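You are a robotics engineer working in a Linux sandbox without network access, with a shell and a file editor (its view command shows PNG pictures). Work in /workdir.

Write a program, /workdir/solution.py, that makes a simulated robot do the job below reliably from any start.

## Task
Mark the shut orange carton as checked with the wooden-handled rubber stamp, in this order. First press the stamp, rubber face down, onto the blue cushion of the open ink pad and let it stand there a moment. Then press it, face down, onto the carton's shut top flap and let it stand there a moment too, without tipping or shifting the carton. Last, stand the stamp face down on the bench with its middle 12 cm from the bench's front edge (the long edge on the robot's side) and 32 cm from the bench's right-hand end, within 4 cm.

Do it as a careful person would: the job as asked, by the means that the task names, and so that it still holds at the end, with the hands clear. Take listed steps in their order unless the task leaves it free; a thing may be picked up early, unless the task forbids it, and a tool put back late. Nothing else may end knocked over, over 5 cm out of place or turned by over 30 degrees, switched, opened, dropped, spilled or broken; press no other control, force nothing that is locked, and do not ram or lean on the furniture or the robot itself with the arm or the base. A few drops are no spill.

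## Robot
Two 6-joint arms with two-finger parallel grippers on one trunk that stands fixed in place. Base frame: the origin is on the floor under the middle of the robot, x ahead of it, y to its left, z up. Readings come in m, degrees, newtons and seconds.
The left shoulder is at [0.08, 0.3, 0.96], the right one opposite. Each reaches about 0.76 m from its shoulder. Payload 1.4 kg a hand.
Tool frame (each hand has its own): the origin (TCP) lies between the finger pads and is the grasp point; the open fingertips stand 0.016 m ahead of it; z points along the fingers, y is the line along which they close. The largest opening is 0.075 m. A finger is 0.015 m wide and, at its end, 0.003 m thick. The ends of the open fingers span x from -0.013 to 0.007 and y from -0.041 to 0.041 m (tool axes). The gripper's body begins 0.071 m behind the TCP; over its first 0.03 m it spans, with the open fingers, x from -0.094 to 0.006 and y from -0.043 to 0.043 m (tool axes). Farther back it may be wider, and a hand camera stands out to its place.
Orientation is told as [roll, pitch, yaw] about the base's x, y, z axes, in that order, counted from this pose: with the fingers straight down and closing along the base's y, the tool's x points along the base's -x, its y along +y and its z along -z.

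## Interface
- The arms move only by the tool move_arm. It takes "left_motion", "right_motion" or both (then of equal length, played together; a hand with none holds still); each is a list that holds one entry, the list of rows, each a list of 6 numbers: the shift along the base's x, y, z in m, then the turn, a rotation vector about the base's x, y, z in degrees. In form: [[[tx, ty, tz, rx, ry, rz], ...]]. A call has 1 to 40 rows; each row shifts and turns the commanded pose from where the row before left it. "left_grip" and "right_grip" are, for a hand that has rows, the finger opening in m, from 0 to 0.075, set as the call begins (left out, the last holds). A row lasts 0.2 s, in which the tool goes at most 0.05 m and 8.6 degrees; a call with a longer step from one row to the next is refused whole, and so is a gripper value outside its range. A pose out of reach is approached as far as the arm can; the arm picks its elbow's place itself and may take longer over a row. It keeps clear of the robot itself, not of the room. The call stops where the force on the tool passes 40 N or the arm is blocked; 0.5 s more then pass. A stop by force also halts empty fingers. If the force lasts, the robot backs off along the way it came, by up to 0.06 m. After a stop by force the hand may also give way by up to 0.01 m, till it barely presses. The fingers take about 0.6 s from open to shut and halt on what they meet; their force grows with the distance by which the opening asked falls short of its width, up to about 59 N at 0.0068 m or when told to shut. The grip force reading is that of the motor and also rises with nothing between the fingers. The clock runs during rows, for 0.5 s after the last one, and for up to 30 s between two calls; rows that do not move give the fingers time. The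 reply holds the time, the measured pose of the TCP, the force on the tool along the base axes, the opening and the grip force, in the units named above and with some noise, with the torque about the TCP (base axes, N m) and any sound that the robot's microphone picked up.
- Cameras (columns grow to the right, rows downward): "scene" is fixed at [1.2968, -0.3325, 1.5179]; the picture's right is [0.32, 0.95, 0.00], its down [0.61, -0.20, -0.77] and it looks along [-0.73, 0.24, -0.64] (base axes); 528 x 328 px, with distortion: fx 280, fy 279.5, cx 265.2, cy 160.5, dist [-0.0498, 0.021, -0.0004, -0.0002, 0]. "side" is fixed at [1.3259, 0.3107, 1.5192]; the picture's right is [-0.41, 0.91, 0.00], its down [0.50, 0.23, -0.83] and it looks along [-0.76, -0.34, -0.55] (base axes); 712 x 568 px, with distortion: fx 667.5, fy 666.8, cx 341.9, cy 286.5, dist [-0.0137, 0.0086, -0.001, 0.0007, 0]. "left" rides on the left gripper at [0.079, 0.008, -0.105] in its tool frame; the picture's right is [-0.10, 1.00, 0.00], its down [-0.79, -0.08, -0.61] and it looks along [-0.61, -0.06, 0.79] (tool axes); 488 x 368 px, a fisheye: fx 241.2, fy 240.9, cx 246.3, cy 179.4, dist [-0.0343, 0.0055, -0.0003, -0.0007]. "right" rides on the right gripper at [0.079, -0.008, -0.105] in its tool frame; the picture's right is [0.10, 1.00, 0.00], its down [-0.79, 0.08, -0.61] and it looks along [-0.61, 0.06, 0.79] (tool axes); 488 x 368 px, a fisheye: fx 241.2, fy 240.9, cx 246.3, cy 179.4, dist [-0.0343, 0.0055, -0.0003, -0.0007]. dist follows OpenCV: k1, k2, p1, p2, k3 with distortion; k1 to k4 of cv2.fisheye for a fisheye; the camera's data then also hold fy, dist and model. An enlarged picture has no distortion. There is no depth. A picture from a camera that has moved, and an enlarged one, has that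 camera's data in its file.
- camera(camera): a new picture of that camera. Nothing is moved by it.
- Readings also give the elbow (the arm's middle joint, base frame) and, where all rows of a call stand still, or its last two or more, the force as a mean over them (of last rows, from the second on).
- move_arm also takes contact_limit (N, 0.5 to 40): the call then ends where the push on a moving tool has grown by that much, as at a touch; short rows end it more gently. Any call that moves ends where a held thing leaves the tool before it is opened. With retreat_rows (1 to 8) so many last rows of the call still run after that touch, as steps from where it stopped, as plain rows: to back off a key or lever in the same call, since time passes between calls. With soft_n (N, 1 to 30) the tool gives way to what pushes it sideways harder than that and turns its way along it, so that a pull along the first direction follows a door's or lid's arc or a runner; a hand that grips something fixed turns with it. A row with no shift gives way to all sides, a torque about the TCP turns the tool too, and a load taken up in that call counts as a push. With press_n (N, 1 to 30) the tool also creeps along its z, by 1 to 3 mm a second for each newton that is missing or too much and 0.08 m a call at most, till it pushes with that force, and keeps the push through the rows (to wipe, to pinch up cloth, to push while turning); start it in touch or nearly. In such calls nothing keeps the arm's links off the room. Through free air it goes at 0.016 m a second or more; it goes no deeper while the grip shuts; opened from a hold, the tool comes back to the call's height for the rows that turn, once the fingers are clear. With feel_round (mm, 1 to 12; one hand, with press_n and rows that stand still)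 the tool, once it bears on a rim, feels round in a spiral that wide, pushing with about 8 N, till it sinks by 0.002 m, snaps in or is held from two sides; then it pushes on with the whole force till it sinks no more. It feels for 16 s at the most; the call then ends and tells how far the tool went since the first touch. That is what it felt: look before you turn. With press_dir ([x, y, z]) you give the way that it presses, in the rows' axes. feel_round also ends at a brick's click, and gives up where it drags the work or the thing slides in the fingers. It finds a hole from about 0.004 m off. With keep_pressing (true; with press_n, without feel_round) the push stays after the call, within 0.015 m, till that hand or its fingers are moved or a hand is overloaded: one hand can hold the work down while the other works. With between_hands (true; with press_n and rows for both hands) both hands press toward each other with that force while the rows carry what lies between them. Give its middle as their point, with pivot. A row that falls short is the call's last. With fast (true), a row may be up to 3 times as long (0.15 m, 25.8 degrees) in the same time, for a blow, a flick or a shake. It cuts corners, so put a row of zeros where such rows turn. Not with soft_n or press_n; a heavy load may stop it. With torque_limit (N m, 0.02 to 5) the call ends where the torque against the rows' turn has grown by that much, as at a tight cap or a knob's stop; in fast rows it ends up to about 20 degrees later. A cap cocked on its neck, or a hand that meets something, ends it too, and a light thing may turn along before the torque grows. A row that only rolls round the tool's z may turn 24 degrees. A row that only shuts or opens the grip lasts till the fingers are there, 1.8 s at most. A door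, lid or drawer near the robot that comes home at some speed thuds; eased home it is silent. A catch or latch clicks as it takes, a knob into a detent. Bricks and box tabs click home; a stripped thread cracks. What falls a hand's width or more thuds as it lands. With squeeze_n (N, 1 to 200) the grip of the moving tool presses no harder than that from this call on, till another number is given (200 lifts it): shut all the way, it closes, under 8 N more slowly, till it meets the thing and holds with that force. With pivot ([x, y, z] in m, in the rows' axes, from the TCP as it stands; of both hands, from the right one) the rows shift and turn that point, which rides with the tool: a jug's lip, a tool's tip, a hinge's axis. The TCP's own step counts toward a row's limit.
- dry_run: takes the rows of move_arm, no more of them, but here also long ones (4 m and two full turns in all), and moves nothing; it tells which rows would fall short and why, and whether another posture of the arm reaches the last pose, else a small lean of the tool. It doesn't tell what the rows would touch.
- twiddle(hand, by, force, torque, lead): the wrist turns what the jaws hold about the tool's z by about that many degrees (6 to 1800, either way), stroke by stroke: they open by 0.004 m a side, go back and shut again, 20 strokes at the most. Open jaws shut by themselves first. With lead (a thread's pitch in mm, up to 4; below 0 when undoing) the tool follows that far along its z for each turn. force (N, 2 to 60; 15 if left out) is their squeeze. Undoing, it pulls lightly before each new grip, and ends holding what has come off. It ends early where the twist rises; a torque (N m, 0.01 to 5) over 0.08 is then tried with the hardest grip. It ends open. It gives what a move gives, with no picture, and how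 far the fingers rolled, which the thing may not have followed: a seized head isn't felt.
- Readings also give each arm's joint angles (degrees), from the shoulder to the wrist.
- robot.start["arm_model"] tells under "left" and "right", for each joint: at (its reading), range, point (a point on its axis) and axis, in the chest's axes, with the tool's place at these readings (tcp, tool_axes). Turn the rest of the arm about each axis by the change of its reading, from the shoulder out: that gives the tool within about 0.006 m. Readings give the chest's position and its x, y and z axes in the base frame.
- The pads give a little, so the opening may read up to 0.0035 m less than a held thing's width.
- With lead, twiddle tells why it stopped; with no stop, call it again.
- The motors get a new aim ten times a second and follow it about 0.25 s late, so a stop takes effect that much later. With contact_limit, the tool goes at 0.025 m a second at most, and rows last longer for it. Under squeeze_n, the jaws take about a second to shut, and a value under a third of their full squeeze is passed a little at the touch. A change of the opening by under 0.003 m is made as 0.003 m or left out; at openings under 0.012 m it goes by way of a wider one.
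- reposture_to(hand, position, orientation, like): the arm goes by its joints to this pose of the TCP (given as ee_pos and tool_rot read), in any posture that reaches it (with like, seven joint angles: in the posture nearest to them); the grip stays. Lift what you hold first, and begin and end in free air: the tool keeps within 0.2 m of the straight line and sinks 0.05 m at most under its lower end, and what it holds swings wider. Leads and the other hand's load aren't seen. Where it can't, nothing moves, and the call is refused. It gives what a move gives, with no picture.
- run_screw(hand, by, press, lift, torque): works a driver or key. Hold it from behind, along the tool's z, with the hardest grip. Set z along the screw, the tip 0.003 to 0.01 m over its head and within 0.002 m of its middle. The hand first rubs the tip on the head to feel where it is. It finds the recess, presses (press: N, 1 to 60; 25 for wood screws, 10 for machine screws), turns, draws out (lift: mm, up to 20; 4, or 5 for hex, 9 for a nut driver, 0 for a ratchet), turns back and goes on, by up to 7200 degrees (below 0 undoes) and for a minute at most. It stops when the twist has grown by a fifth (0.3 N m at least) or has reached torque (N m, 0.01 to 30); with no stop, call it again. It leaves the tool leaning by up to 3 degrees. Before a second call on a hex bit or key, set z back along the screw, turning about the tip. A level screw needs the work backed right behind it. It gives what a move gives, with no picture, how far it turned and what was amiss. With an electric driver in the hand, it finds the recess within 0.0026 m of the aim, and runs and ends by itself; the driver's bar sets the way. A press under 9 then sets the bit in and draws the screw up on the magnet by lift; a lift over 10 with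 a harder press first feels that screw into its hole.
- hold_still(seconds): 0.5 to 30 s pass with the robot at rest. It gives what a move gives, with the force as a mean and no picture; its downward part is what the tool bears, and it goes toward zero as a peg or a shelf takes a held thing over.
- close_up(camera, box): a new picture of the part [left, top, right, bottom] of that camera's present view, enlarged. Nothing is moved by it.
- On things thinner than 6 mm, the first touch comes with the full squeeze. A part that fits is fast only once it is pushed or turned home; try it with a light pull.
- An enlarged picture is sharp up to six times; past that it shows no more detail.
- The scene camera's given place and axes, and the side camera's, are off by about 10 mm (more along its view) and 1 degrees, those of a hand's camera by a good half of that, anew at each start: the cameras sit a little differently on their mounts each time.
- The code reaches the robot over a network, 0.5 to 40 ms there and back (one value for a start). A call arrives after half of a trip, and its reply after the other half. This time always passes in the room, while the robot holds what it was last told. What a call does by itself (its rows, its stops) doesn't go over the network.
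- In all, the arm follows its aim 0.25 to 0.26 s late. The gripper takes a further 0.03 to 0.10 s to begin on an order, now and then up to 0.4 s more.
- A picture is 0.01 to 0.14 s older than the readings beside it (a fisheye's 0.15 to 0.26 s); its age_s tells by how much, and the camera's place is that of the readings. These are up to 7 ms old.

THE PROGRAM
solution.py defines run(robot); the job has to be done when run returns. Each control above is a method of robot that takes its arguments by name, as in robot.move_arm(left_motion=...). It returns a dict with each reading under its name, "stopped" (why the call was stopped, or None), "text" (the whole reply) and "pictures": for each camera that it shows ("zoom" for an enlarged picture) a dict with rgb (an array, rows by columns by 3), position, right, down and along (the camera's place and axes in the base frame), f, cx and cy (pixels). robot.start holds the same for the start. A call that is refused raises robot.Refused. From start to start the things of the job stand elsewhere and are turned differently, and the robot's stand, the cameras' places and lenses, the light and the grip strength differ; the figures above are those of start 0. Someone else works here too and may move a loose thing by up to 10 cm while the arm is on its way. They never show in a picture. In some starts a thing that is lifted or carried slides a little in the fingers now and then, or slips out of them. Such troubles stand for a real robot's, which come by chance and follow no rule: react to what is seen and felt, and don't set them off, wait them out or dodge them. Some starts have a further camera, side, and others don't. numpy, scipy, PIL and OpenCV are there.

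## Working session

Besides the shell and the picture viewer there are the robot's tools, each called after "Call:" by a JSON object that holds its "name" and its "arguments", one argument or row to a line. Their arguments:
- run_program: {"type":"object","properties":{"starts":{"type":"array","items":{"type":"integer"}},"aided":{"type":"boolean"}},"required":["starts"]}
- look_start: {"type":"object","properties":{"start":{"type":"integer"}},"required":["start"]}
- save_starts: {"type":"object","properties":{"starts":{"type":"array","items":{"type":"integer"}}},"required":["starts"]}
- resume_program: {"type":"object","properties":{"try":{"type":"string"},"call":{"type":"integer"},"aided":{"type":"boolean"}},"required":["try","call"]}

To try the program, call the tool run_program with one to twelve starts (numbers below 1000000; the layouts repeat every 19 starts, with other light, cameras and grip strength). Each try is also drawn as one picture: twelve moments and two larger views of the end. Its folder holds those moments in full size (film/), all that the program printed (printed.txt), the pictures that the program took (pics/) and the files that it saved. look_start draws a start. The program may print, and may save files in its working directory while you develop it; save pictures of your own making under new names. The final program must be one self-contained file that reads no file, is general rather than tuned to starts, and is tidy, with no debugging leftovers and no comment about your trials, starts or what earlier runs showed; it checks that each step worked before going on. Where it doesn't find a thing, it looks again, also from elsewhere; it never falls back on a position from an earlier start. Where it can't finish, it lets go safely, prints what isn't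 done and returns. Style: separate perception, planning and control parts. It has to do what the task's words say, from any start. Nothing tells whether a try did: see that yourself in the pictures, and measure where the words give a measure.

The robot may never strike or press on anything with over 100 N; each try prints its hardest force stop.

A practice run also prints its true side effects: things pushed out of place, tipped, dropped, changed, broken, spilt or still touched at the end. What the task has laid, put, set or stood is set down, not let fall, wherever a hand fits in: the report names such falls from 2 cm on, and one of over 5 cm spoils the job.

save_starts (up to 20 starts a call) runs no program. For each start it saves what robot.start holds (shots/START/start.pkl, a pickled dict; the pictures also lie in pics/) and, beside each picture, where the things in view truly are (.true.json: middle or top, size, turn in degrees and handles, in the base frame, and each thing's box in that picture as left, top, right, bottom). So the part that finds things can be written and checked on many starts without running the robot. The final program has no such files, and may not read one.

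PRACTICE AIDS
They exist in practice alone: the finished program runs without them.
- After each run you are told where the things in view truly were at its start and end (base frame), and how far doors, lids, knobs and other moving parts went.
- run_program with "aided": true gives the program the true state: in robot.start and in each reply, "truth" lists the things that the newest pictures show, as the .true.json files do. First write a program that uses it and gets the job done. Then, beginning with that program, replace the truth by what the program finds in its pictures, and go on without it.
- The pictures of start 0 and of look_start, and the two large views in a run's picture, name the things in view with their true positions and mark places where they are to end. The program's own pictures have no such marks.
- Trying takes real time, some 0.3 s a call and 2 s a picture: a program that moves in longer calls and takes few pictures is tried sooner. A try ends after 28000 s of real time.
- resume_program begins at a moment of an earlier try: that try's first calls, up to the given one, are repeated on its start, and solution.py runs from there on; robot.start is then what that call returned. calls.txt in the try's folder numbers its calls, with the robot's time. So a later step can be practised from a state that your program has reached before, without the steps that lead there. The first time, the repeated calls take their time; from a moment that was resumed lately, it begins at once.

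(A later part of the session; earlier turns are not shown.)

```bash
cd /workdir && sed -n 1300,1580p solution.py; cat devrun.py; cat hooks.py | head -60
```

```text
            data = self.zoom(arm.hand, uv.min(0) - [35, 45], uv.max(0) + [35, 50])
            mount = find_mount(Picture(data), arm.linkage.mount)
            if mount:
                arm.linkage.mount = mount
                return
        print(f"The {arm.hand} camera's place could not be checked.")

    def zoom(self, camera, top_left, bottom_right):
        box = [int(edge) for edge in (*top_left, *bottom_right)]
        return self.robot.close_up(camera=camera, box=box)["pictures"]["zoom"]

    def overview(self, camera):
        """A fixed camera's picture of the bench, with the arms masked out."""
        whole = Picture(self.robot.start["pictures"][camera])
        uv = np.clip(whole.project(box(0.34, 0.4, 0.0, 0.2) + [0.54, 0.04, USUAL_BENCH_HEIGHT])[0], 0, whole.size - 1)
        picture = Picture(self.zoom(camera, uv.min(0), uv.max(0)))
        for arm in self.arms.values():
            picture.hide_spheres(*arm.linkage.spheres(arm.joints, arm.opening, arm.stamp))
        return picture

    def look_round(self, thorough):
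        """Pictures of the whole bench from both hands and, with the arms parked, from the fixed cameras."""
        pictures = []
        for arm in self.arms.values():
            self.park(arm)
        for hand, arm in self.arms.items():
            for pose in LOOKOUTS[hand] + MORE_LOOKOUTS[hand] * thorough:
                self.travel(arm, arm.posed(*pose))
                pictures.append(arm.look())
                if arm.stamp is not None:
                    pictures[-1].hide(STAMP_SOLID, arm.tool @ arm.stamp)
            self.park(arm)
        fixed = [camera for camera in ("side", "scene") if camera in self.robot.start["pictures"]]
        return pictures + [self.overview(camera) for camera in fixed]

    def survey(self):
        """Find the things and the bench's corner anew; if one is missing, look from more places.

        Returns those that have served their turn and are no longer to be seen.
        """
        needed = [STAMP] + [station.thing for station in self.todo]
        shapes = [shape for shape in SHAPES if shape is not STAMP or not self.holding]
        for thorough in (False, True):
            pictures = self.look_round(thorough)
            groups = {shape: agreeing([sighting for picture in pictures
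                                       for sighting in detect(picture, shape, self.scene.height)]) for shape in shapes}
            unseen = [shape for shape in shapes if len(groups[shape]) < (1 if thorough else 2)]
            missing = [shape.name for shape in unseen if shape in needed or not thorough]
            if missing:
                continue
            things, height, skews = adjust(pictures, {shape: group for shape, group in groups.items() if group},
                                           self.scene.height, (1 if self.scene.corner else 3) * DEG)
            corner = self.scene.corner or find_corner(pictures, height, things[CARTON].pos)
            if corner:
                things = {**self.scene.things, **things}
                self.scene = Scene(things, height, corner, Clutter(pictures, height), pictures[-1])
                for linkage in self.linkages:
                    linkage.skew = linkage.skew @ turn(skews[linkage.hand])
                return unseen
            missing = ["bench's corner"]
        raise Setback(f"can't see the {' or the '.join(missing)}")

    def relocate(self, picture, shape, doubt):
        """Put a thing where a close picture shows it, which has to be about where it was."""
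        was = self.scene.things[shape]
        if shape is STAMP:
            seen, anchor = find_resting_stamp(picture, was, doubt), KNOB
        else:
            seen, anchor = track(picture, shape, was, doubt, 1.5 * DEG, 6 * DEG), np.zeros(3)
        if seen is None or np.linalg.norm(seen.place(anchor) - was.place(anchor)) > 0.035:
            self.look_nearby(picture, shape)
        tipped = turn_vector(seen.rot @ was.rot.T)
        if np.linalg.norm(tipped[:2]) > 12 * DEG:
            raise Setback(f"the {shape.name} is askew")
        rot = spin("z", tipped[2]) @ was.rot
        self.scene.things[shape] = Pose(seen.place(anchor) - rot @ anchor, rot)

    def look_nearby(self, picture, shape):
        """Search all of a picture for a thing that isn't where it was. The step ends either way."""
        was = self.scene.things[shape].place(shape.middle)
        found = [sighting for sighting in detect(picture, shape, self.scene.height)
                 if sighting.score > 0.7 and 0.015 < np.linalg.norm(sighting.middle - was) < 0.16]
        if not found:
            raise Setback(f"the {shape.name} isn't where it was")
        self.scene.things[shape] = at_rest([max(found, key=lambda sighting: sighting.score)], self.scene.height)
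        raise Replan(f"the {shape.name} has been moved")

    def look_with_stamp(self, arm):
        """A picture with the held stamp masked out, and whether it has shown how the stamp sits in the fingers."""
        picture = arm.look()
        seen = find_held_stamp(picture, arm.tool @ arm.stamp)
        if seen:
            arm.stamp = arm.tool.inverse() @ seen
        picture.hide(STAMP_SOLID, arm.tool @ arm.stamp)
        return picture, seen is not None

    def go_and_see(self, arm, near, shape):
        """Go near a tool pose to where the hand's camera has a good view of a thing."""
        if has_moved(self.scene.overview, self.overview("scene"), CARTON, self.scene.things[CARTON]):
            raise Setback("the carton has been moved")
        corners = np.maximum(np.vstack(shape.parts), -0.05)
        points = self.scene.things[shape].place(corners[::1 + len(corners) // 30])
        picture = arm.picture(self.robot.start["pictures"][arm.hand])
        if arm.stamp is not None:
            picture.hide(STAMP_SOLID, arm.tool @ arm.stamp)
        steep = 0.6 if self.scene.things[shape].lean < 45 * DEG else 0.85
        viewpoint = choose_viewpoint(self.scene, arm.linkage, near, points, steep, picture, arm.opening, arm.stamp)
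        self.travel(arm, viewpoint)
        self.relocate(arm.look() if arm.stamp is None else self.look_with_stamp(arm)[0], shape, 0.012)

    # ---- handling the stamp

    def approach(self, arm, tool):
        """Bring the open fingers round the knob, by sight."""
        from_knob = tool.shifted(-self.scene.things[STAMP].place(KNOB))

        def goal():
            return from_knob.shifted(self.scene.things[STAMP].place(KNOB))

        self.go_and_see(arm, tool, STAMP)
        arm.reach(stand_off(goal()), within=0.006, pace=0.5)
        self.relocate(arm.look(), STAMP, 0.006)
        self.busy = arm
        arm.reach(goal())
        self.relocate(arm.look(), STAMP, 0.004)
        return goal()

    def take(self):
        """Grasp the stamp's knob in the way that suits the stations ahead, and lift it."""
        stamp, arm = self.scene.things[STAMP], self.busy
        present = arm and (arm.linkage, tools_at(stamp.place(KNOB), arm.tool.rot))
        choice = choose_grasp(self.scene, self.todo, self.linkages, present)
        if choice is None:
            raise Setback("no grasp leads on from where the stamp is")
        linkage, tool, _ = choice
        if not (arm and linkage is arm.linkage and np.allclose(tool.rot, arm.tool.rot)):
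            if arm:
                self.withdraw()
            if arm and linkage is not arm.linkage:
                self.park(arm)
            arm = self.arms[linkage.hand]
            close_to_goal = PUT_AWAY.miss(self.scene) < 0.07
            tool = self.approach(arm, tool)
            arm.offset = (self.scene.things[STAMP].pos - stamp.pos) * [1, 1, 0] * close_to_goal
        arm.reach(tool, within=0.0015)
        before = arm.tool.inverse() @ self.scene.things[STAMP]
        arm.shut()
        if abs(arm.opening - KNOB_WIDTH) > 0.007:
            raise Setback("the fingers have missed the knob")
        arm.stamp = before.shifted([0, -before.place(KNOB)[1], 0])
        del self.scene.things[STAMP]
        arm.lift()
        self.look_with_stamp(arm)

    def line_up(self, arm, station, stamp):
        """Hold the stamp level a little above its place, by sight. Returns the tool pose that would set it down."""
        planned = station.place(self.scene)

        def goal():
            place = station.place(self.scene)
            turned = place.yaw - planned.yaw if station is INK else 0.0
            return level_pose(stamp.pos + place.pos - planned.pos, stamp.yaw + turned) @ arm.stamp.inverse()

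        if station.thing:
            self.go_and_see(arm, goal(), station.thing)
        else:
            self.travel(arm, arm.linkage.nearest(goal().shifted(0.05 * UP)))
        gap = 0.025
        for _ in range(5):
            before = goal()
            arm.reach(before.shifted(gap * UP), within=0.004, pace=0.4)
            picture, in_sight = self.look_with_stamp(arm)
            if not in_sight:
                gap = 0.04 - gap
                continue
            if station.thing:
                self.relocate(picture, station.thing, 0.005)
            change = before.inverse() @ goal()
            if np.linalg.norm(change.pos) < 0.008 and np.linalg.norm(turn_vector(change.rot)) < 6 * DEG:
                return goal()
        raise Setback("the stamp won't come to rest over its place")

    def put(self):
        """Stand the held stamp at the next station, or on a free spot for another grasp, and let go of it."""
        arm = self.busy
        choice = choose_placing(self.scene, self.todo, self.linkages, arm.linkage, arm.stamp)
        if choice is None:
            self.lay_down()
            raise Setback("the stamp couldn't be stood anywhere with that grasp")
        station, stamp, _ = choice
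        offset = arm.offset * (station is PUT_AWAY)
        tool = self.line_up(arm, station, stamp.shifted(offset))
        arm.touch_down(tool, *((0.004, 0.012) if station.thing else (0.012, 0.03)))
        arm.press(station.force)
        self.scene.things[STAMP] = level_pose((arm.tool @ arm.stamp).pos, (arm.tool @ arm.stamp).yaw)
        arm.open(LET_GO)
        arm.wait(MOMENT)
        self.relocate(arm.look(), STAMP, 0.004)
        if station is not RELAY:
            if station.miss(self.scene, offset) > station.leeway:
                print(f"Once more, as the stamp stands off the middle: {station.task}.")
            else:
                self.todo.remove(station)

    def lay_down(self):
        """Lower a stamp that can't be stood up with this grasp onto the bench, and let go."""
        arm = self.busy
        tool = choose_laying(self.scene, arm.linkage, arm.stamp)
        self.travel(arm, arm.linkage.nearest(tool.shifted(0.05 * UP)))
        arm.touch_down(tool, 0.015, 0.04)
        arm.open(LET_GO)

    # ---- the whole

    def get_clear(self):
        """Out of whatever a setback has left the hand in."""
        if self.holding:
            self.busy.rise(0.05)
        elif self.busy:
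            self.withdraw()

    def check_result(self):
        self.get_clear()
        self.carton_stands = CARTON not in self.survey()
        if self.scene.things[STAMP].lean > 10 * DEG or PUT_AWAY.miss(self.scene) > PUT_AWAY.leeway:
            self.todo.append(PUT_AWAY)

    def prepare(self):
        for arm in self.arms.values():
            if not arm.calibrated:
                arm.rise(0.14, pace=0.8)
                self.calibrate(arm)
                self.park(arm)

    def work(self):
        for _ in range(MOST_ROUNDS):
            if not self.todo:
                self.check_result()
            if not self.todo:
                return
            if not self.holding:
                self.take()
            self.put()
        raise Setback("the stamp keeps missing its place")

    def give_up(self):
        """Leave the stamp on the bench, standing if that can be done, and take the hands away."""
        not_done, self.todo = self.todo, [PUT_AWAY]
        for step in (self.put, self.lay_down, self.lay_down):
            with contextlib.suppress(*self.troubles):
                if self.holding:
                    self.get_clear()
                    step()
        for arm in self.arms.values():
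            with contextlib.suppress(*self.troubles):
                self.get_clear()
                self.park(arm)
        print("Not done: " + "; ".join(station.task for station in not_done or [PUT_AWAY]) + ".")

    def run(self):
        trouble = None
        for _ in range(MOST_SETBACKS):
            try:
                self.get_clear()
                if not isinstance(trouble, Replan):
                    self.prepare()
                    self.survey()
                self.work()
                print("The carton is stamped, and the stamp stands at its place." if self.carton_stands else
                      "Not done: the stamp stands at its place, but the carton is no longer seen standing.")
                return
            except self.troubles as setback:
                trouble = setback
                print(f"Setback: {setback}.")
        self.give_up()


def run(robot):
    Job(robot).run()
"""Development wrapper: logs calls, prints beliefs against the truth (aided)."""
import pickle, time, traceback, numpy as np, cv2
import main as m
np.set_printoptions(precision=1,suppress=True,linewidth=170)
class Tap:
    def __init__(s,robot): s._r=robot; s.start=robot.start; s.Refused=robot.Refused; s.log=[]; s.truth=None; s.n=0; s.t=0
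    def __getattr__(s,name):
        f=getattr(s._r,name)
        def g(**k):
            r=f(**k); s.n+=1; s.log.append((name,k,r)); s.t=r.get('time_s',s.t)
            if r.get('stopped'): s.both('STOPPED',r['stopped'][:110])
            for line in r['text'].split('\n'):
                if 'sound' in line.lower() or 'heard' in line.lower(): s.both('SOUND',line[:100])
            if r.get('truth') and r.get('pictures'): s.truth=r['truth']
            return r
        return g
def tr(tap,name,key):
    T=tap.truth; T=T.get('things',[]) if isinstance(T,dict) else (T or [])
    for t in T:
        if t['name']==name and key in t: return t
def run(robot,save=True,hook=None):
    tap=Tap(robot); job=m.Job(tap); marks=[]
    out=open('trace.txt','w',buffering=1)
    def say(*a): print(f'[{tap.n:3d} {tap.t:5.1f}]',*a,file=out)
    def both(*a): say(*a); print(f'[{tap.n}]',*a)
    m.print=both; tap.both=both
    def wrap(owner,name,after):
        f=getattr(owner,name)
        def g(*a,**k):
            r=f(*a,**k)
            try: after(r,*a)
            except Exception as e: say('devfail',name,repr(e))
            return r
        setattr(owner,name,g)
    def desc(L,t): return f"{L.hand} tilt {np.degrees(np.arccos(-t.rot[2,2])):.0f} q {np.round(L.solve(t)/m.DEG)}"
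    wrap(m,'choose_grasp',lambda r,*a:say('grasp',r and (desc(r[0],r[1]),round(float(r[2]),1))))
    wrap(m,'choose_placing',lambda r,sc,st,Ls,L,ih:say('placing',r and (r[0].task[:9],100*r[1].pos,desc(L,r[1]@ih.inverse()),round(float(r[2]),1))))
    last=[0]
    def on_snap(r,*a): last[0]=max(last[0],r[1])
    wrap(m,'track_stamp',on_snap)
    def on_track(r,pic,shape,guess,*a):
        marks.append(dict(n=tap.n,shape=shape.name,guess=(guess.pos,guess.rot),cam=(pic.pose.pos,pic.pose.rot),tool=(pic.tool.pos,pic.tool.rot),hidden=np.packbits(pic.hidden),seen=r and (r.pos,r.rot),args=a))
        sc,last[0]=last[0],0
        if r is None: say('  track',shape.name,'NONE',round(float(sc),2)); return
        if shape is not m.STAMP: o=m.outline_near(pic,shape,r,0); sc=o.score(r) if o else 0
        x=''
        t=tr(tap,*{'stamp':('rubber stamp','centre'),'ink pad':('ink pad','top'),'carton':('fan carton','centre')}[shape.name])
        if t:
            c=r.place({'stamp':[0,0,.039],'ink pad':[0,0,0],'carton':[0,0,-.095]}[shape.name])
            x=f"| vs truth {1000*(c-t.get('centre',t.get('top')))} yaw {(r.yaw/m.DEG-t['yaw']+90)%180-90:.0f} truetilt {t.get('tilt')}"
        if shape is m.STAMP: x+=f" knob {1000*pic.tool.local(r.place(m.KNOB))}"
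        say('  track',shape.name,'d',1000*(r.pos-guess.pos),'rot',m.turn_vector(r.rot@guess.rot.T)/m.DEG,'lean',round(r.lean/m.DEG,1),'sc',round(float(sc),2),x)
    wrap(m,'track',on_track)
    def on_moved(r,b,n,sh,pose):
        w=(b.silhouette(sh.parts,pose,grow=12)>0)&(b.hidden==0)&(n.hidden==0); x,y=b.mask(sh)[w],n.mask(sh)[w]
        say('  glance',r,np.count_nonzero(x!=y),np.count_nonzero(x))
    wrap(m,'has_moved',on_moved)
    wrap(m,'find_held_stamp',lambda r,p,g:on_track(r,p,m.STAMP,g,'held'))
    wrap(m,'find_resting_stamp',lambda r,p,g,s:on_track(r,p,m.STAMP,g,s))
    def on_survey(r,j):
        sc=j.scene; say('survey h',round(sc.height,4),'corner',1000*sc.corner.pos[:2],round(sc.corner.yaw/m.DEG,1),{s.name:(1000*p.pos[:2],round(p.yaw/m.DEG),round(p.lean/m.DEG)) for s,p in sc.things.items()},[m.turn_vector(L.skew)/m.DEG for L in j.linkages])
    wrap(m.Job,'survey',on_survey)
    wrap(m,'agreeing',lambda r,*a:len(r)<3 and say('few sightings',len(r),r and r[0].outline.shape.name))
    wrap(m,'find_mount',lambda r,p,g:say('mount',r and 1000*(r.pos-g.pos)))
    f=m.Arm.bears
    def bears(a):
        p=a.tool@a.stamp; r=f(a); q=a.tool@a.stamp; say('  bears',r,'from',1000*p.pos,'lean',round(p.lean/m.DEG,1),'moved',1000*(q.pos-p.pos),a.readings[a.hand+'_force']); return r
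    m.Arm.bears=bears
    w=m.Arm.wait
    def wait(a,s):
        w(a,s); say('  wait F',a.readings.get(a.hand+'_mean force'),'tcp',1000*a.tool.pos,'w',a.opening)
    m.Arm.wait=wait
    wrap(m.Arm,'shut',lambda r,a:say('  shut',a.opening,a.readings[a.hand+'_gripper_force'],'knob in tool',1000*a.tool.local(job.scene.things[m.STAMP].place(m.KNOB))))
    if hook: hook(job,tap,both)
    t0=time.process_time()
    try: job.run()
    except Exception: both(traceback.format_exc()[-500:])
    both('END t',tap.t,'cpu',round(time.process_time()-t0,1))
    if save: pickle.dump(dict(start=robot.start,log=tap.log,marks=marks),open('log.pkl','wb'))
"""Development only: injected troubles, to practise the recoveries."""
import pickle,glob,json,numpy as np, main as m
def things(start):
    t=start['truth']; return t.get('things',[]) if isinstance(t,dict) else t
def layout(start):
    key=[t['centre'] for t in things(start) if t['name']=='rubber stamp'][0]
    return int(np.argmin([np.linalg.norm(np.array(k)-key) for k in json.load(open('/workdir/layouts.json'))]))
def drop(when,share):
    """let the stamp fall in the n-th travel with it"""
    def hook(job,tap,say):
        travel=m.Job.travel; play=m.Arm.play; st=dict(n=0,armed=False)
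        def t(j,arm,goal):
            if arm.stamp is not None:
                st['n']+=1; st['armed']=st['n']==when
            travel(j,arm,goal)
        def p(a,rows,**o):
            if st['armed']:
                st['armed']=False; k=max(1,int(len(rows)*share)); play(a,rows[:k],**o)
                say('DROP from',np.round(1000*(a.tool@a.stamp).pos))
                a.robot.move_arm(**{a.hand+'_motion':[[[0]*6]*3],a.hand+'_grip':.06})
                a.readings=a.robot.move_arm(**{a.hand+'_motion':[[[0]*6]*6],a.hand+'_grip':0.0})
                a.aim,a.aim_is_exact=a.joints,False; a.check()
            else: play(a,rows,**o)
        m.Job.travel=t; m.Arm.play=p
    return hook
def misbelieve(shifts):
    """after the first survey, believe things to be elsewhere"""
    def hook(job,tap,say):
        survey=m.Job.survey; st=dict(n=0)
        def s(j):
            r=survey(j); st['n']+=1
            if st['n']==1:
                for shape,(dx,dy,yaw) in shifts.items():
                    p=j.scene.things[shape]; j.scene.things[shape]=p.turned(yaw*m.DEG*m.UP,p.pos).shifted([dx,dy,0])
            return r
        m.Job.survey=s
    return hook
def by_layout(table):
    def hook(job,tap,say):
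        h=table.get(layout(tap.start))
        if h: h(job,tap,say)
    return hook

class Resumed:
    """the first n calls come from a log, the rest from the robot"""
    def __init__(s,robot,run,n):
        D=pickle.load(open(f'/workdir/runs/{run}/log.pkl','rb')); s._r=robot; s.start=D['start']; s._log=D['log'][:n]; s.Refused=robot.Refused
    def __getattr__(s,name):
        def f(**k):
            if s._log:
                nm,_,r=s._log.pop(0); assert nm==name,(nm,name,len(s._log)); return r
            return getattr(s._r,name)(**k)
        return f
```

```bash
cd /workdir && cp main.py good_v2.py && cat > solution.py <<'E'
import sys; sys.path.insert(0,'/workdir'); from devrun import run
E
```

```text
(no output)
```

Call:
{"name": "run_program", "arguments": {
  "starts": [106,107,108],
  "aided": true
}}

```text
start 106: the program ran to its end; ended at 193 s after 117 calls; force stops 0; side effects: none; picture: runs/024_start106/film.png
truly, at the start (base frame, m): rubber stamp middle [0.523, -0.013, 0.799], turned -71.0 degrees; ink pad top [0.71, -0.063, 0.774], turned -26.0 degrees; carton flap middle [0.547, -0.21, 0.95], turned to -0.0 degrees (shut 0.0, open 150.0); packing bench top [0.71, -0.05, 0.76], turned -90.0 degrees; fan carton middle [0.55, -0.21, 0.855], turned -90.0 degrees; trim strip middle [0.715, 0.365, 0.801], turned 0.0 degrees; trim strip middle [0.715, 0.19, 0.801], turned 0.0 degrees; finished hand fan middle [0.726, 0.365, 0.783], turned 0.0 degrees; batch card middle [0.72, -0.22, 0.76], turned -90.0 degrees; finished hand fan middle [0.726, 0.19, 0.783], turned 0.0 degrees; ink pad middle [0.726, -0.03, 0.768], turned -26.0 degrees; fan impeller middle [0.815, 0.358, 0.788], turned to 0.0 degrees (shut 0.0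, open 360.0); fan head middle [0.814, 0.365, 0.788], turned to 0.0 degrees (shut 0.0, open 80.0); fan head middle [0.814, 0.19, 0.788], turned to 0.0 degrees (shut 0.0, open 80.0); fan impeller middle [0.815, 0.183, 0.788], turned to 0.0 degrees (shut 0.0, open 360.0)
truly, at the end (base frame, m): rubber stamp middle [0.479, -0.054, 0.799], turned -44.0 degrees; ink pad top [0.71, -0.063, 0.774], turned -26.0 degrees; carton flap middle [0.548, -0.21, 0.95], turned to -0.0 degrees (shut 0.0, open 150.0); packing bench top [0.71, -0.05, 0.76], turned -90.0 degrees; fan carton middle [0.55, -0.21, 0.855], turned -90.0 degrees
truly, parts that move: carton flap turns from 0 (shut) to 150 (open) degrees: -0 at the start, -0 to -0 on the way, -0 at the end; fan impeller turns from 0 (shut) to 360 (open) degrees: 0 at the start, 0 to 0 on the way, 0 at the end; fan head turns from 0 (shut) to 80 (open) degrees: 0 at the start, 0 to 0 on the way, 0 at the end; fan head turns from 0 (shut) to 80 (open) degrees: 0 at the start, 0 to 0 on the way, 0 at the end; fan impeller turns from 0 (shut) to 360 (open) degrees: 0 at the start, 0 to 0 on the way, 0 at the end; fan impeller turns from 0 (shut) to 360 (open) degrees: 0 at the start, 0 to 0 on the way, 0 at the end; fan head turns from 0 (shut) to 80 (open) degrees: 0 at the start, 0 to 0 on the way, 0 at the end; top pedestal drawer slides from 0 (shut) to 455 (open) mm: 0 at the start, 0 to 0 on the way, 0 at the end
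[117] The carton is stamped, and the stamp stands at its place.
[117] END t 193.3 cpu 21.4

start 107: the program ran to its end; ended at 264 s after 167 calls; force stops 0; side effects: none; picture: runs/024_start107/film.png
truly, at the start (base frame, m): rubber stamp middle [0.515, 0.198, 0.799], turned -45.0 degrees; ink pad top [0.638, -0.035, 0.774], turned -86.0 degrees; carton flap middle [0.547, -0.16, 0.95], turned to -0.0 degrees (shut 0.0, open 150.0); packing bench top [0.71, 0.0, 0.76], turned -90.0 degrees; fan carton middle [0.55, -0.16, 0.855], turned -90.0 degrees; trim strip middle [0.715, 0.24, 0.801], turned 0.0 degrees; trim strip middle [0.715, 0.415, 0.801], turned 0.0 degrees; finished hand fan middle [0.726, 0.24, 0.783], turned 0.0 degrees; finished hand fan middle [0.726, 0.415, 0.783], turned 0.0 degrees; batch card middle [0.72, -0.17, 0.76], turned -90.0 degrees; ink pad middle [0.674, -0.033, 0.768], turned -86.0 degrees; fan head middle [0.814, 0.24, 0.788], turned to 0.0 degrees (shut 0.0, open 80.0); fan impeller middle [0.815, 0.233, 0.788], turned to 0.0 degrees (shut 0.0, open 360.0); fan impeller middle [0.815, 0.408, 0.788], turned to 0.0 degrees (shut 0.0, open 360.0); fan head middle [0.814, 0.415, 0.788], turned to 0.0 degrees (shut 0.0, open 80.0)
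truly, at the end (base frame, m): rubber stamp middle [0.483, -0.001, 0.799], turned -124.0 degrees; ink pad top [0.638, -0.035, 0.774], turned -86.0 degrees; carton flap middle [0.547, -0.159, 0.95], turned to -0.0 degrees (shut 0.0, open 150.0); packing bench top [0.71, 0.0, 0.76], turned -90.0 degrees
truly, parts that move: carton flap turns from 0 (shut) to 150 (open) degrees: -0 at the start, -0 to -0 on the way, -0 at the end; fan head turns from 0 (shut) to 80 (open) degrees: 0 at the start, 0 to 0 on the way, 0 at the end; fan impeller turns from 0 (shut) to 360 (open) degrees: 0 at the start, 0 to 0 on the way, 0 at the end; fan impeller turns from 0 (shut) to 360 (open) degrees: 0 at the start, 0 to 0 on the way, 0 at the end; fan head turns from 0 (shut) to 80 (open) degrees: 0 at the start, 0 to 0 on the way, 0 at the end; top pedestal drawer slides from 0 (shut) to 455 (open) mm: 0 at the start, 0 to 0 on the way, 0 at the end; fan head turns from 0 (shut) to 80 (open) degrees: 0 at the start, 0 to 0 on the way, 0 at the end
[74] Setback: the left arm can't reach far enough.
[167] The carton is stamped, and the stamp stands at its place.
[167] END t 264.4 cpu 28.3

start 108: the program ran to its end; ended at 196 s after 117 calls; force stops 0; side effects: none; picture: runs/024_start108/film.png
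truly, at the start (base frame, m): rubber stamp middle [0.516, 0.205, 0.799], turned -13.0 degrees; ink pad top [0.67, 0.066, 0.774], turned 8.0 degrees; carton flap middle [0.497, -0.16, 0.95], turned to -0.0 degrees (shut 0.0, open 150.0); packing bench top [0.66, 0.0, 0.76], turned -90.0 degrees; fan carton middle [0.5, -0.16, 0.855], turned -90.0 degrees; trim strip middle [0.665, 0.24, 0.801], turned 0.0 degrees; trim strip middle [0.665, 0.415, 0.801], turned 0.0 degrees; finished hand fan middle [0.676, 0.24, 0.783], turned 0.0 degrees; finished hand fan middle [0.676, 0.415, 0.783], turned 0.0 degrees; batch card middle [0.67, -0.17, 0.76], turned -90.0 degrees; ink pad middle [0.665, 0.102, 0.768], turned 8.0 degrees; fan head middle [0.764, 0.24, 0.788], turned to 0.0 degrees (shut 0.0, open 80.0); fan impeller middle [0.765, 0.233, 0.788], turned to 0.0 degrees (shut 0.0, open 360.0); fan impeller middle [0.765, 0.408, 0.788], turned to 0.0 degrees (shut 0.0, open 360.0); fan head middle [0.764, 0.415, 0.788], turned to 0.0 degrees (shut 0.0, open 80.0); battery cell middle [0.805, 0.345, 0.792], turned -90.0 degrees
truly, at the end (base frame, m): rubber stamp middle [0.434, 0.013, 0.799], turned -21.0 degrees; ink pad top [0.67, 0.066, 0.774], turned 8.0 degrees; carton flap middle [0.497, -0.16, 0.95], turned to -0.0 degrees (shut 0.0, open 150.0); packing bench top [0.66, 0.0, 0.76], turned -90.0 degrees; fan carton middle [0.5, -0.16, 0.855], turned -90.0 degrees
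truly, parts that move: carton flap turns from 0 (shut) to 150 (open) degrees: -0 at the start, -0 to -0 on the way, -0 at the end; fan head turns from 0 (shut) to 80 (open) degrees: 0 at the start, 0 to 0 on the way, 0 at the end; fan impeller turns from 0 (shut) to 360 (open) degrees: 0 at the start, 0 to 0 on the way, 0 at the end; fan impeller turns from 0 (shut) to 360 (open) degrees: 0 at the start, 0 to 0 on the way, 0 at the end; fan head turns from 0 (shut) to 80 (open) degrees: 0 at the start, 0 to 0 on the way, 0 at the end; fan impeller turns from 0 (shut) to 360 (open) degrees: 0 at the start, 0 to 0 on the way, 0 at the end; fan head turns from 0 (shut) to 80 (open) degrees: 0 at the start, 0 to 0 on the way, 0 at the end; fan button slides from 0 (shut) to 1 (open) mm: -0 at the start, -0 to -0 on the way, -0 at the end
[117] The carton is stamped, and the stamp stands at its place.
[117] END t 195.5 cpu 24.1
```

```bash
cd /workdir && cut -c1-220 runs/024_start107/trace.txt; echo; cut -c1-220 runs/024_start106/trace.txt | grep -E "grasp|placing|track (ink|carton)"; echo;  cut -c1-220 runs/024_start108/trace.txt | grep -E "grasp|placing|track (ink|carton)"
```

```text
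[  3   5.5] mount [-1.5 -2.8 -3.3]
[  8  15.7] mount [ 0.4  4.  -4.7]
[ 22  36.4] survey h 0.7614 corner [ 368.  -319.6] 0.0 {'stamp': (array([523.1, 199.7]), -44, 0), 'ink pad': (array([646. , -34.1]), 94, 0), 'carton': (array([ 557. , -160.6]), 0, 0)} [array([-0.4,  3.3, -1.5]), array([ 
[ 22  36.4] grasp ('left tilt 60 q [ 11.  31. 135. -48.  86.  -3.]', 4.9)
[ 23  36.4]   glance False 2 1069
[ 25  47.6]   track stamp d [-6.7 -6.3  6.8] rot [ 0.  -1.1  0.1] lean 1.1 sc 0.81 | vs truth [ 0.7 -4.6  8.3] yaw 1 truetilt 0 knob [ 31.1 -10.6  31.4]
[ 27  50.8]   track stamp d [ 2.8 -0.3  4.2] rot [ 0.4 -1.7  0.2] lean 1.7 sc 0.71 | vs truth [ 1.8 -5.2 12.4] yaw 1 truetilt 0 knob [ 8.8  1.1 57.6]
[ 29  53.3]   track stamp d [-1.9  0.9  1.4] rot [ 0.5 -0.5  0.2] lean 0.6 sc 0.79 | vs truth [-1.1 -4.7 13.8] yaw 1 truetilt 0 knob [-7.6 -0.3 -1.5]
[ 32  59.2]   shut 0.0295 36.7 knob in tool [-9.5  0.1  0.8]
[ 34  60.9]   track stamp d [2.4 0.9 1.4] rot [ 1.6 -2.1  0. ] lean 2.0 sc 0.72 | vs truth [ 0.5 -4.5 14.8] yaw 2 truetilt 1 knob [-9.8 -0.8  0.1]
[ 34  60.9] placing ('ink the s', array([64.6, -3.4, 77.5]), 'left tilt 58 q [ 23.  67.  55.   2.  60. -17.]', 8.6)
[ 35  60.9]   glance False 4 1069
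[ 37  66.3]   track stamp d [-0.3  0.1  0. ] rot [-0.1  0.4 -0.2] lean 0.4 sc 0.73 | vs truth [-0.1 -8.4 13. ] yaw 2 truetilt 3 knob [-9.8 -0.5 -0. ]
[ 37  66.3]   track ink pad d [ -5.7 -11.    6.7] rot [ 1.4 -1.6  0.1] lean 2.1 sc 1.0 | vs truth [  2.3 -10.1   8.1] yaw -0 truetilt None
[ 40  70.1]   track stamp d [ 0.2 -0.7  0.1] rot [-0.5 -0.2 -1.1] lean 0.3 sc 0.77 | vs truth [ -0.9 -11.1  15.3] yaw 0 truetilt 3 knob [-9.8 -0.6 -0. ]
[ 40  70.1]   track ink pad d [-3.2  1.1  7.6] rot [ 1.  -1.2 -0.6] lean 1.6 sc 1.0 | vs truth [-0.9 -9.1 15.7] yaw -1 truetilt None
[ 43  72.6]   track stamp d [-0.3  0.6 -0.1] rot [0.7 0.3 0.9] lean 1.3 sc 0.77 | vs truth [ -0.8 -10.5  13.9] yaw 1 truetilt 3 knob [-9.8 -0.7  0.1]
[ 43  72.6]   track ink pad d [ 0.6  0.3 -1.7] rot [ 0.8 -1.9  0.5] lean 2.1 sc 1.0 | vs truth [-0.3 -8.8 13.9] yaw -0 truetilt None
[ 50  82.3]   bears True from [637.2 -43.7 791.1] lean 0.3 moved [-1.6  0.4 -4.6] [-0.2, -0.3, 4.0]
[ 52  86.5]   wait F [-3.75, 1.35, 6.5] tcp [632.5 -38.3 838.8] w 0.0295
[ 55  92.6]   wait F [-4.82, 2.19, 0.28] tcp [631.2 -38.7 840.5] w 0.0516
[ 56  92.6]   track stamp d [-0.2  1.  -0.4] rot [ 1.2 -2.2  0.2] lean 2.5 sc 0.81 | vs truth [-0.5 -9.3 13.8] yaw 1 truetilt 0 knob [-11.3  -2.5  -0.2]
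[ 56  92.6] grasp ('left tilt 60 q [ 26.  60.  67.  -8.  69. -13.]', 7.7)
[ 59  97.2]   glance False 2 1069
[ 61  98.6]   track stamp d [ 5.4  1.1 -4.3] rot [ 0.6 -1.4 -1. ] lean 1.5 sc 0.8 | vs truth [ 3.  -9.   9.5] yaw 0 truetilt 0 knob [ 35.5 -28.2  89.5]
[ 63 100.7]   track stamp d [-1.4 -0.2  5.1] rot [ 0.6 -1.5 -0.1] lean 1.6 sc 0.78 | vs truth [ 0.  -9.8 14.6] yaw 0 truetilt 0 knob [ 6.9 -2.6 53.2]
[ 67 105.1]   track stamp d [ 0.3 -0.2  0.2] rot [ 0.2 -2.3  0.1] lean 2.3 sc 0.84 | vs truth [ -1.8 -10.4  14.7] yaw 0 truetilt 0 knob [-8.3 -0.6  0.4]
[ 69 109.8]   shut 0.0295 33.3 knob in tool [-8.6 -1.1  0.4]
[ 71 111.5]   track stamp d [1.8 0.2 0.8] rot [ 0.7 -1.8  0.8] lean 1.6 sc 0.74 | vs truth [ -1.7 -10.3  15.6] yaw 1 truetilt 2 knob [-9.2 -0.5  0.3]
[ 71 111.5] placing ('stamp the', array([ 55.7, -16.1,  95.1]), 'left tilt 59 q [43. 53. 42. 23. 92.  2.]', 4.4)
[ 72 111.5]   glance False 2 1069
[ 74 116.2]   track stamp d [-0.4  0.3  0. ] rot [ 0.3  0.3 -1. ] lean 0.7 sc 0.74 | vs truth [ -3.4 -10.9  15.4] yaw 1 truetilt 1 knob [-9.1 -0.7  0.2]
[ 74 116.2]   track carton d [ -8.4 -12.8  14.7] rot [-0.3 -0.8  1.9] lean 0.8 sc 0.96 | vs truth [ -0.  -13.9  16.1] yaw -88 truetilt 0
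[ 74 116.2] Setback: the left arm can't reach far enough.
[ 75 118.1] placing ('set the s', array([43.8,  8. , 76.1]), 'left tilt 59 q [ 30.  27. 144. -53.  90.   1.]', 10.6)
[ 78 124.4]   track stamp d [ 0.6 -0.   0. ] rot [ 0.  -0.4  1.3] lean 0.2 sc 0.7 | vs truth [-1.6 -6.5 13.2] yaw 2 truetilt 1 knob [-9.3 -0.7  0.3]
[ 83 130.9]   bears True from [437.9  80.7 774. ] lean 0.4 moved [-0.9  0.1 -1.7] [-1.8, 0.7, 5.6]
[ 86 136.3]   wait F [-0.17, -0.09, 0.11] tcp [432.9  83.4 828. ] w 0.0516
[ 87 136.3]   track stamp d [-0.2  0.5 -0.2] rot [ 0.4 -0.8  0.2] lean 0.9 sc 0.76 | vs truth [-2.  -7.6 13.8] yaw 2 truetilt 0 knob [-9.6 -1.2  0. ]
[ 87 136.3] grasp ('right tilt 40 q [-46.  40.  92.   9.  88.  -4.]', 5.0)
[ 91 145.7]   glance False 2 1069
[ 93 152.2]   track stamp d [  6.2  12.5 -11.3] rot [ 1.4 -0.6 -1.9] lean 1.5 sc 0.74 | vs truth [3.5 3.8 2.5] yaw 0 truetilt 0 knob [22.2  5.1 59.3]
[ 95 153.6]   track stamp d [1.1 3.4 1.5] rot [ 0.9 -0.7 -0.7] lean 1.2 sc 0.74 | vs truth [3.9 6.  3.9] yaw -0 truetilt 0 knob [ 4.4  1.9 63.3]
[ 97 156.3]   track stamp d [ 0.5 -1.8 -1.5] rot [ 0.3  0.9 -0.7] lean 0.9 sc 0.66 | vs truth [4.7 3.7 2.4] yaw -1 truetilt 0 knob [-5.1 -3.1  4.1]
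[101 162.9]   shut 0.0298 36.5 knob in tool [-7.9 -0.5  0.7]
[103 164.8]   track stamp d [-0.4  0.8 -0. ] rot [0.5 0.7 0.2] lean 2.1 sc 0.72 | vs truth [4.7 4.6 3.2] yaw -1 truetilt 2 knob [-8.2 -0.1  1. ]
[103 164.8] placing ('stamp the', array([ 54.9, -17.3,  96.6]), 'right tilt 40 q [-14.  25.  70.  46.  94.   5.]', 1.9)
[104 164.8]   glance False 2 1069
[106 171.5]   track stamp d [ 0.5  0.7 -0.4] rot [0.2 0.5 0.8] lean 1.5 sc 0.73 | vs truth [ 6.6  0.4 -1.3] yaw -0 truetilt 1 knob [-8.8  0.1  2. ]
[106 171.5]   track carton d [ 16.   17.  -18.6] rot [-1.3  0.7 -2.6] lean 1.5 sc 0.99 | vs truth [13.4  1.5 -2.4] yaw 90 truetilt 0
[108 175.3]   track stamp d [0.3 0.  0. ] rot [ 0.2 -0.7  0.2] lean 0.3 sc 0.76 | vs truth [ 6.6  2.3 -1.6] yaw 0 truetilt 0 knob [-8.5  0.1  1.7]
[108 175.3]   track carton d [-10.   -2.2   3.6] rot [ 0.7 -1.2 -1.5] lean 1.4 sc 0.95 | vs truth [6.7 2.5 1.2] yaw 88 truetilt 0
[111 177.9]   track stamp d [ 0.   0.1 -0. ] rot [ 0.1 -0.   0.2] lean 0.4 sc 0.77 | vs truth [ 6.3  1.9 -0.8] yaw 1 truetilt 1 knob [-8.4  0.   1.7]
[111 177.9]   track carton d [2.6 0.2 0. ] rot [-0.1  0.   0.7] lean 0.1 sc 1.0 | vs truth [7.2 1.5 1.2] yaw 89 truetilt 0
[118 187.1]   bears False from [ 555.2 -159.2  954.8] lean 0.3 moved [-2.6 -0.3 -5.7] [-2.4, 0.4, 3.1]
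[123 194.2]   bears True from [ 555.7 -158.9  951. ] lean 0.1 moved [-1.9 -0.3 -1.9] [1.9, 0.4, 6.1]
[125 198.4]   wait F [-1.78, -0.3, 7.55] tcp [ 546.2 -162.3 1006.2] w 0.0298
[128 204.4]   wait F [-0.31, 0.05, 0.32] tcp [ 547.1 -161.2 1008.4] w 0.0516
[129 204.4]   track stamp d [-0.3 -0.4  0.3] rot [ 0.5 -0.3 -0.4] lean 0.6 sc 0.8 | vs truth [ 5.8 -0.1 -1.7] yaw 1 truetilt 0 knob [-8.1 -0.1  0.9]
[129 204.4] grasp ('right tilt 40 q [-16.  27.  70.  44.  92.   2.]', 1.0)
[131 208.8]   shut 0.0298 31.6 knob in tool [-8.  -0.3  1. ]
[133 210.7]   track stamp d [ 0.1  0.7 -0.1] rot [ 0.3  1.2 -0.1] lean 1.2 sc 0.7 | vs truth [ 6.8  0.7 -1.1] yaw 0 truetilt 0 knob [-9.1 -0.   1.9]
[133 210.7] placing ('stand the', array([48.8,  0. , 76.1]), 'right tilt 41 q [-43.  48.  78.  32.  56. -52.]', 0.9)
[136 218.1]   track stamp d [-1.1 -0.2  0.6] rot [-0.4 -0.1 -0.4] lean 0.6 sc 0.73 | vs truth [ 3.3 -0.4 -0.6] yaw -1 truetilt 3 knob [-8.6 -0.2  0.7]
[142 226.2]   bears False from [485.8  -0.7 770.4] lean 0.6 moved [-10.   -3.5 -10.8] [-1.3, -2.4, 1.0]
[148 233.5]   bears True from [486.3  -0.8 759.6] lean 0.5 moved [-0.7 -0.3 -1. ] [-2.3, -1.4, 4.6]
[151 238.6]   wait F [-1.65, -1.99, 0.46] tcp [479.1   2.1 816.8] w 0.0516
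[152 238.6]   track stamp d [-0.   0.3 -1.1] rot [ 0.1  1.3 -0.5] lean 1.3 sc 0.72 | vs truth [ 3.7  0.1 -1.6] yaw -1 truetilt 0 knob [-9.3 -0.6  2.4]
[167 264.4] survey h 0.7614 corner [ 368.  -319.6] 0.0 {'ink pad': (array([641.4, -33.9]), 93, 0), 'carton': (array([ 552.9, -159.5]), 89, 0), 'stamp': (array([487.8,  -0.8]), 56, 0)} [array([-0.4,  3.6, -1.2]), array([ 
[167 264.4] The carton is stamped, and the stamp stands at its place.
[167 264.4] END t 264.4 cpu 28.3

[ 22  36.7] grasp ('right tilt 60 q [-45.  60.  63.  38.  33. -71.]', 5.4)
[ 36  63.3] placing ('ink the s', array([71.5, -5.8, 77.4]), 'right tilt 60 q [-23.  71.  47.   4.  77. -11.]', 4.8)
[ 39  68.9]   track ink pad d [ 5.2 -7.2 -0.6] rot [-0.4 -0.7 -0.7] lean 0.9 sc 1.0 | vs truth [10.5 -2.1 -0.9] yaw -1 truetilt None
[ 41  72.2]   track ink pad d [-3.9  0.3  1.5] rot [-0.3 -0.8  0.1] lean 0.9 sc 1.0 | vs truth [ 6.6 -1.8  0.5] yaw -1 truetilt None
[ 58  96.7] grasp ('right tilt 60 q [-22.  71.  46.   5.  78. -10.]', 2.4)
[ 64 105.5] placing ('stamp the', array([ 55.5, -20.7,  95. ]), 'right tilt 59 q [ -3.  14. 100.  11. 115.  14.]', 2.7)
[ 67 112.1]   track carton d [-5.4 -4.8  3.6] rot [0.6 0.2 0.8] lean 0.7 sc 0.97 | vs truth [-0.4 -1.2  3.2] yaw 2 truetilt 0
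[ 69 115.6]   track carton d [ 5.4  2.4 -1.7] rot [ 0.   0.5 -2.7] lean 0.5 sc 0.97 | vs truth [4.6 0.2 1.6] yaw -1 truetilt 0
[ 80 134.1] grasp ('right tilt 59 q [ -3.  14.  99.  13. 115.  14.]', 0.9)
[ 86 143.0] placing ('stand the', array([48.7, -4.5, 76. ]), 'right tilt 58 q [-41.  36. 112. -14.  51. -34.]', 0.9)

[ 22  36.4] grasp ('left tilt 55 q [  1.  31. 121. -20.  55. -27.]', 2.5)
[ 34  59.2] placing ('ink the s', array([67.5,  6.8, 77.6]), 'left tilt 55 q [20. 58. 68. -3. 88. -0.]', 2.1)
[ 37  66.0]   track ink pad d [-0.7 -8.9  5.6] rot [-0.6 -0.5  0.7] lean 0.8 sc 1.0 | vs truth [ 4.3 -6.8  7.5] yaw 1 truetilt None
[ 39  68.8]   track ink pad d [-1.1  2.1 -0.8] rot [-0.5 -0.6 -0.4] lean 0.8 sc 1.0 | vs truth [ 3.1 -4.7  6.6] yaw 1 truetilt None
[ 60 101.0] grasp ('left tilt 56 q [21. 58. 68. -3. 88.  1.]', 1.7)
[ 66 110.0] placing ('stamp the', array([ 50.5, -15.9,  95.2]), 'left tilt 55 q [46. 46. 50. 28. 93.  4.]', 1.8)
[ 69 116.3]   track carton d [-7.8 -7.3 12.1] rot [-2.1  0.9 -3. ] lean 2.3 sc 0.92 | vs truth [-4.4 -9.8 14. ] yaw 87 truetilt 0
[ 71 120.1]   track carton d [ 5.4 -1.4 -3.4] rot [-1.2  1.8  2.9] lean 2.1 sc 0.98 | vs truth [-0.3 -9.8 10.6] yaw -90 truetilt 0
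[ 84 140.3] grasp ('left tilt 54 q [47. 49. 42. 33. 93.  4.]', 0.4)
[ 88 146.6] placing ('stand the', array([43.6,  0.2, 76.2]), 'left tilt 52 q [ 34.  30. 125. -27.  75. -10.]', 0.3)
```

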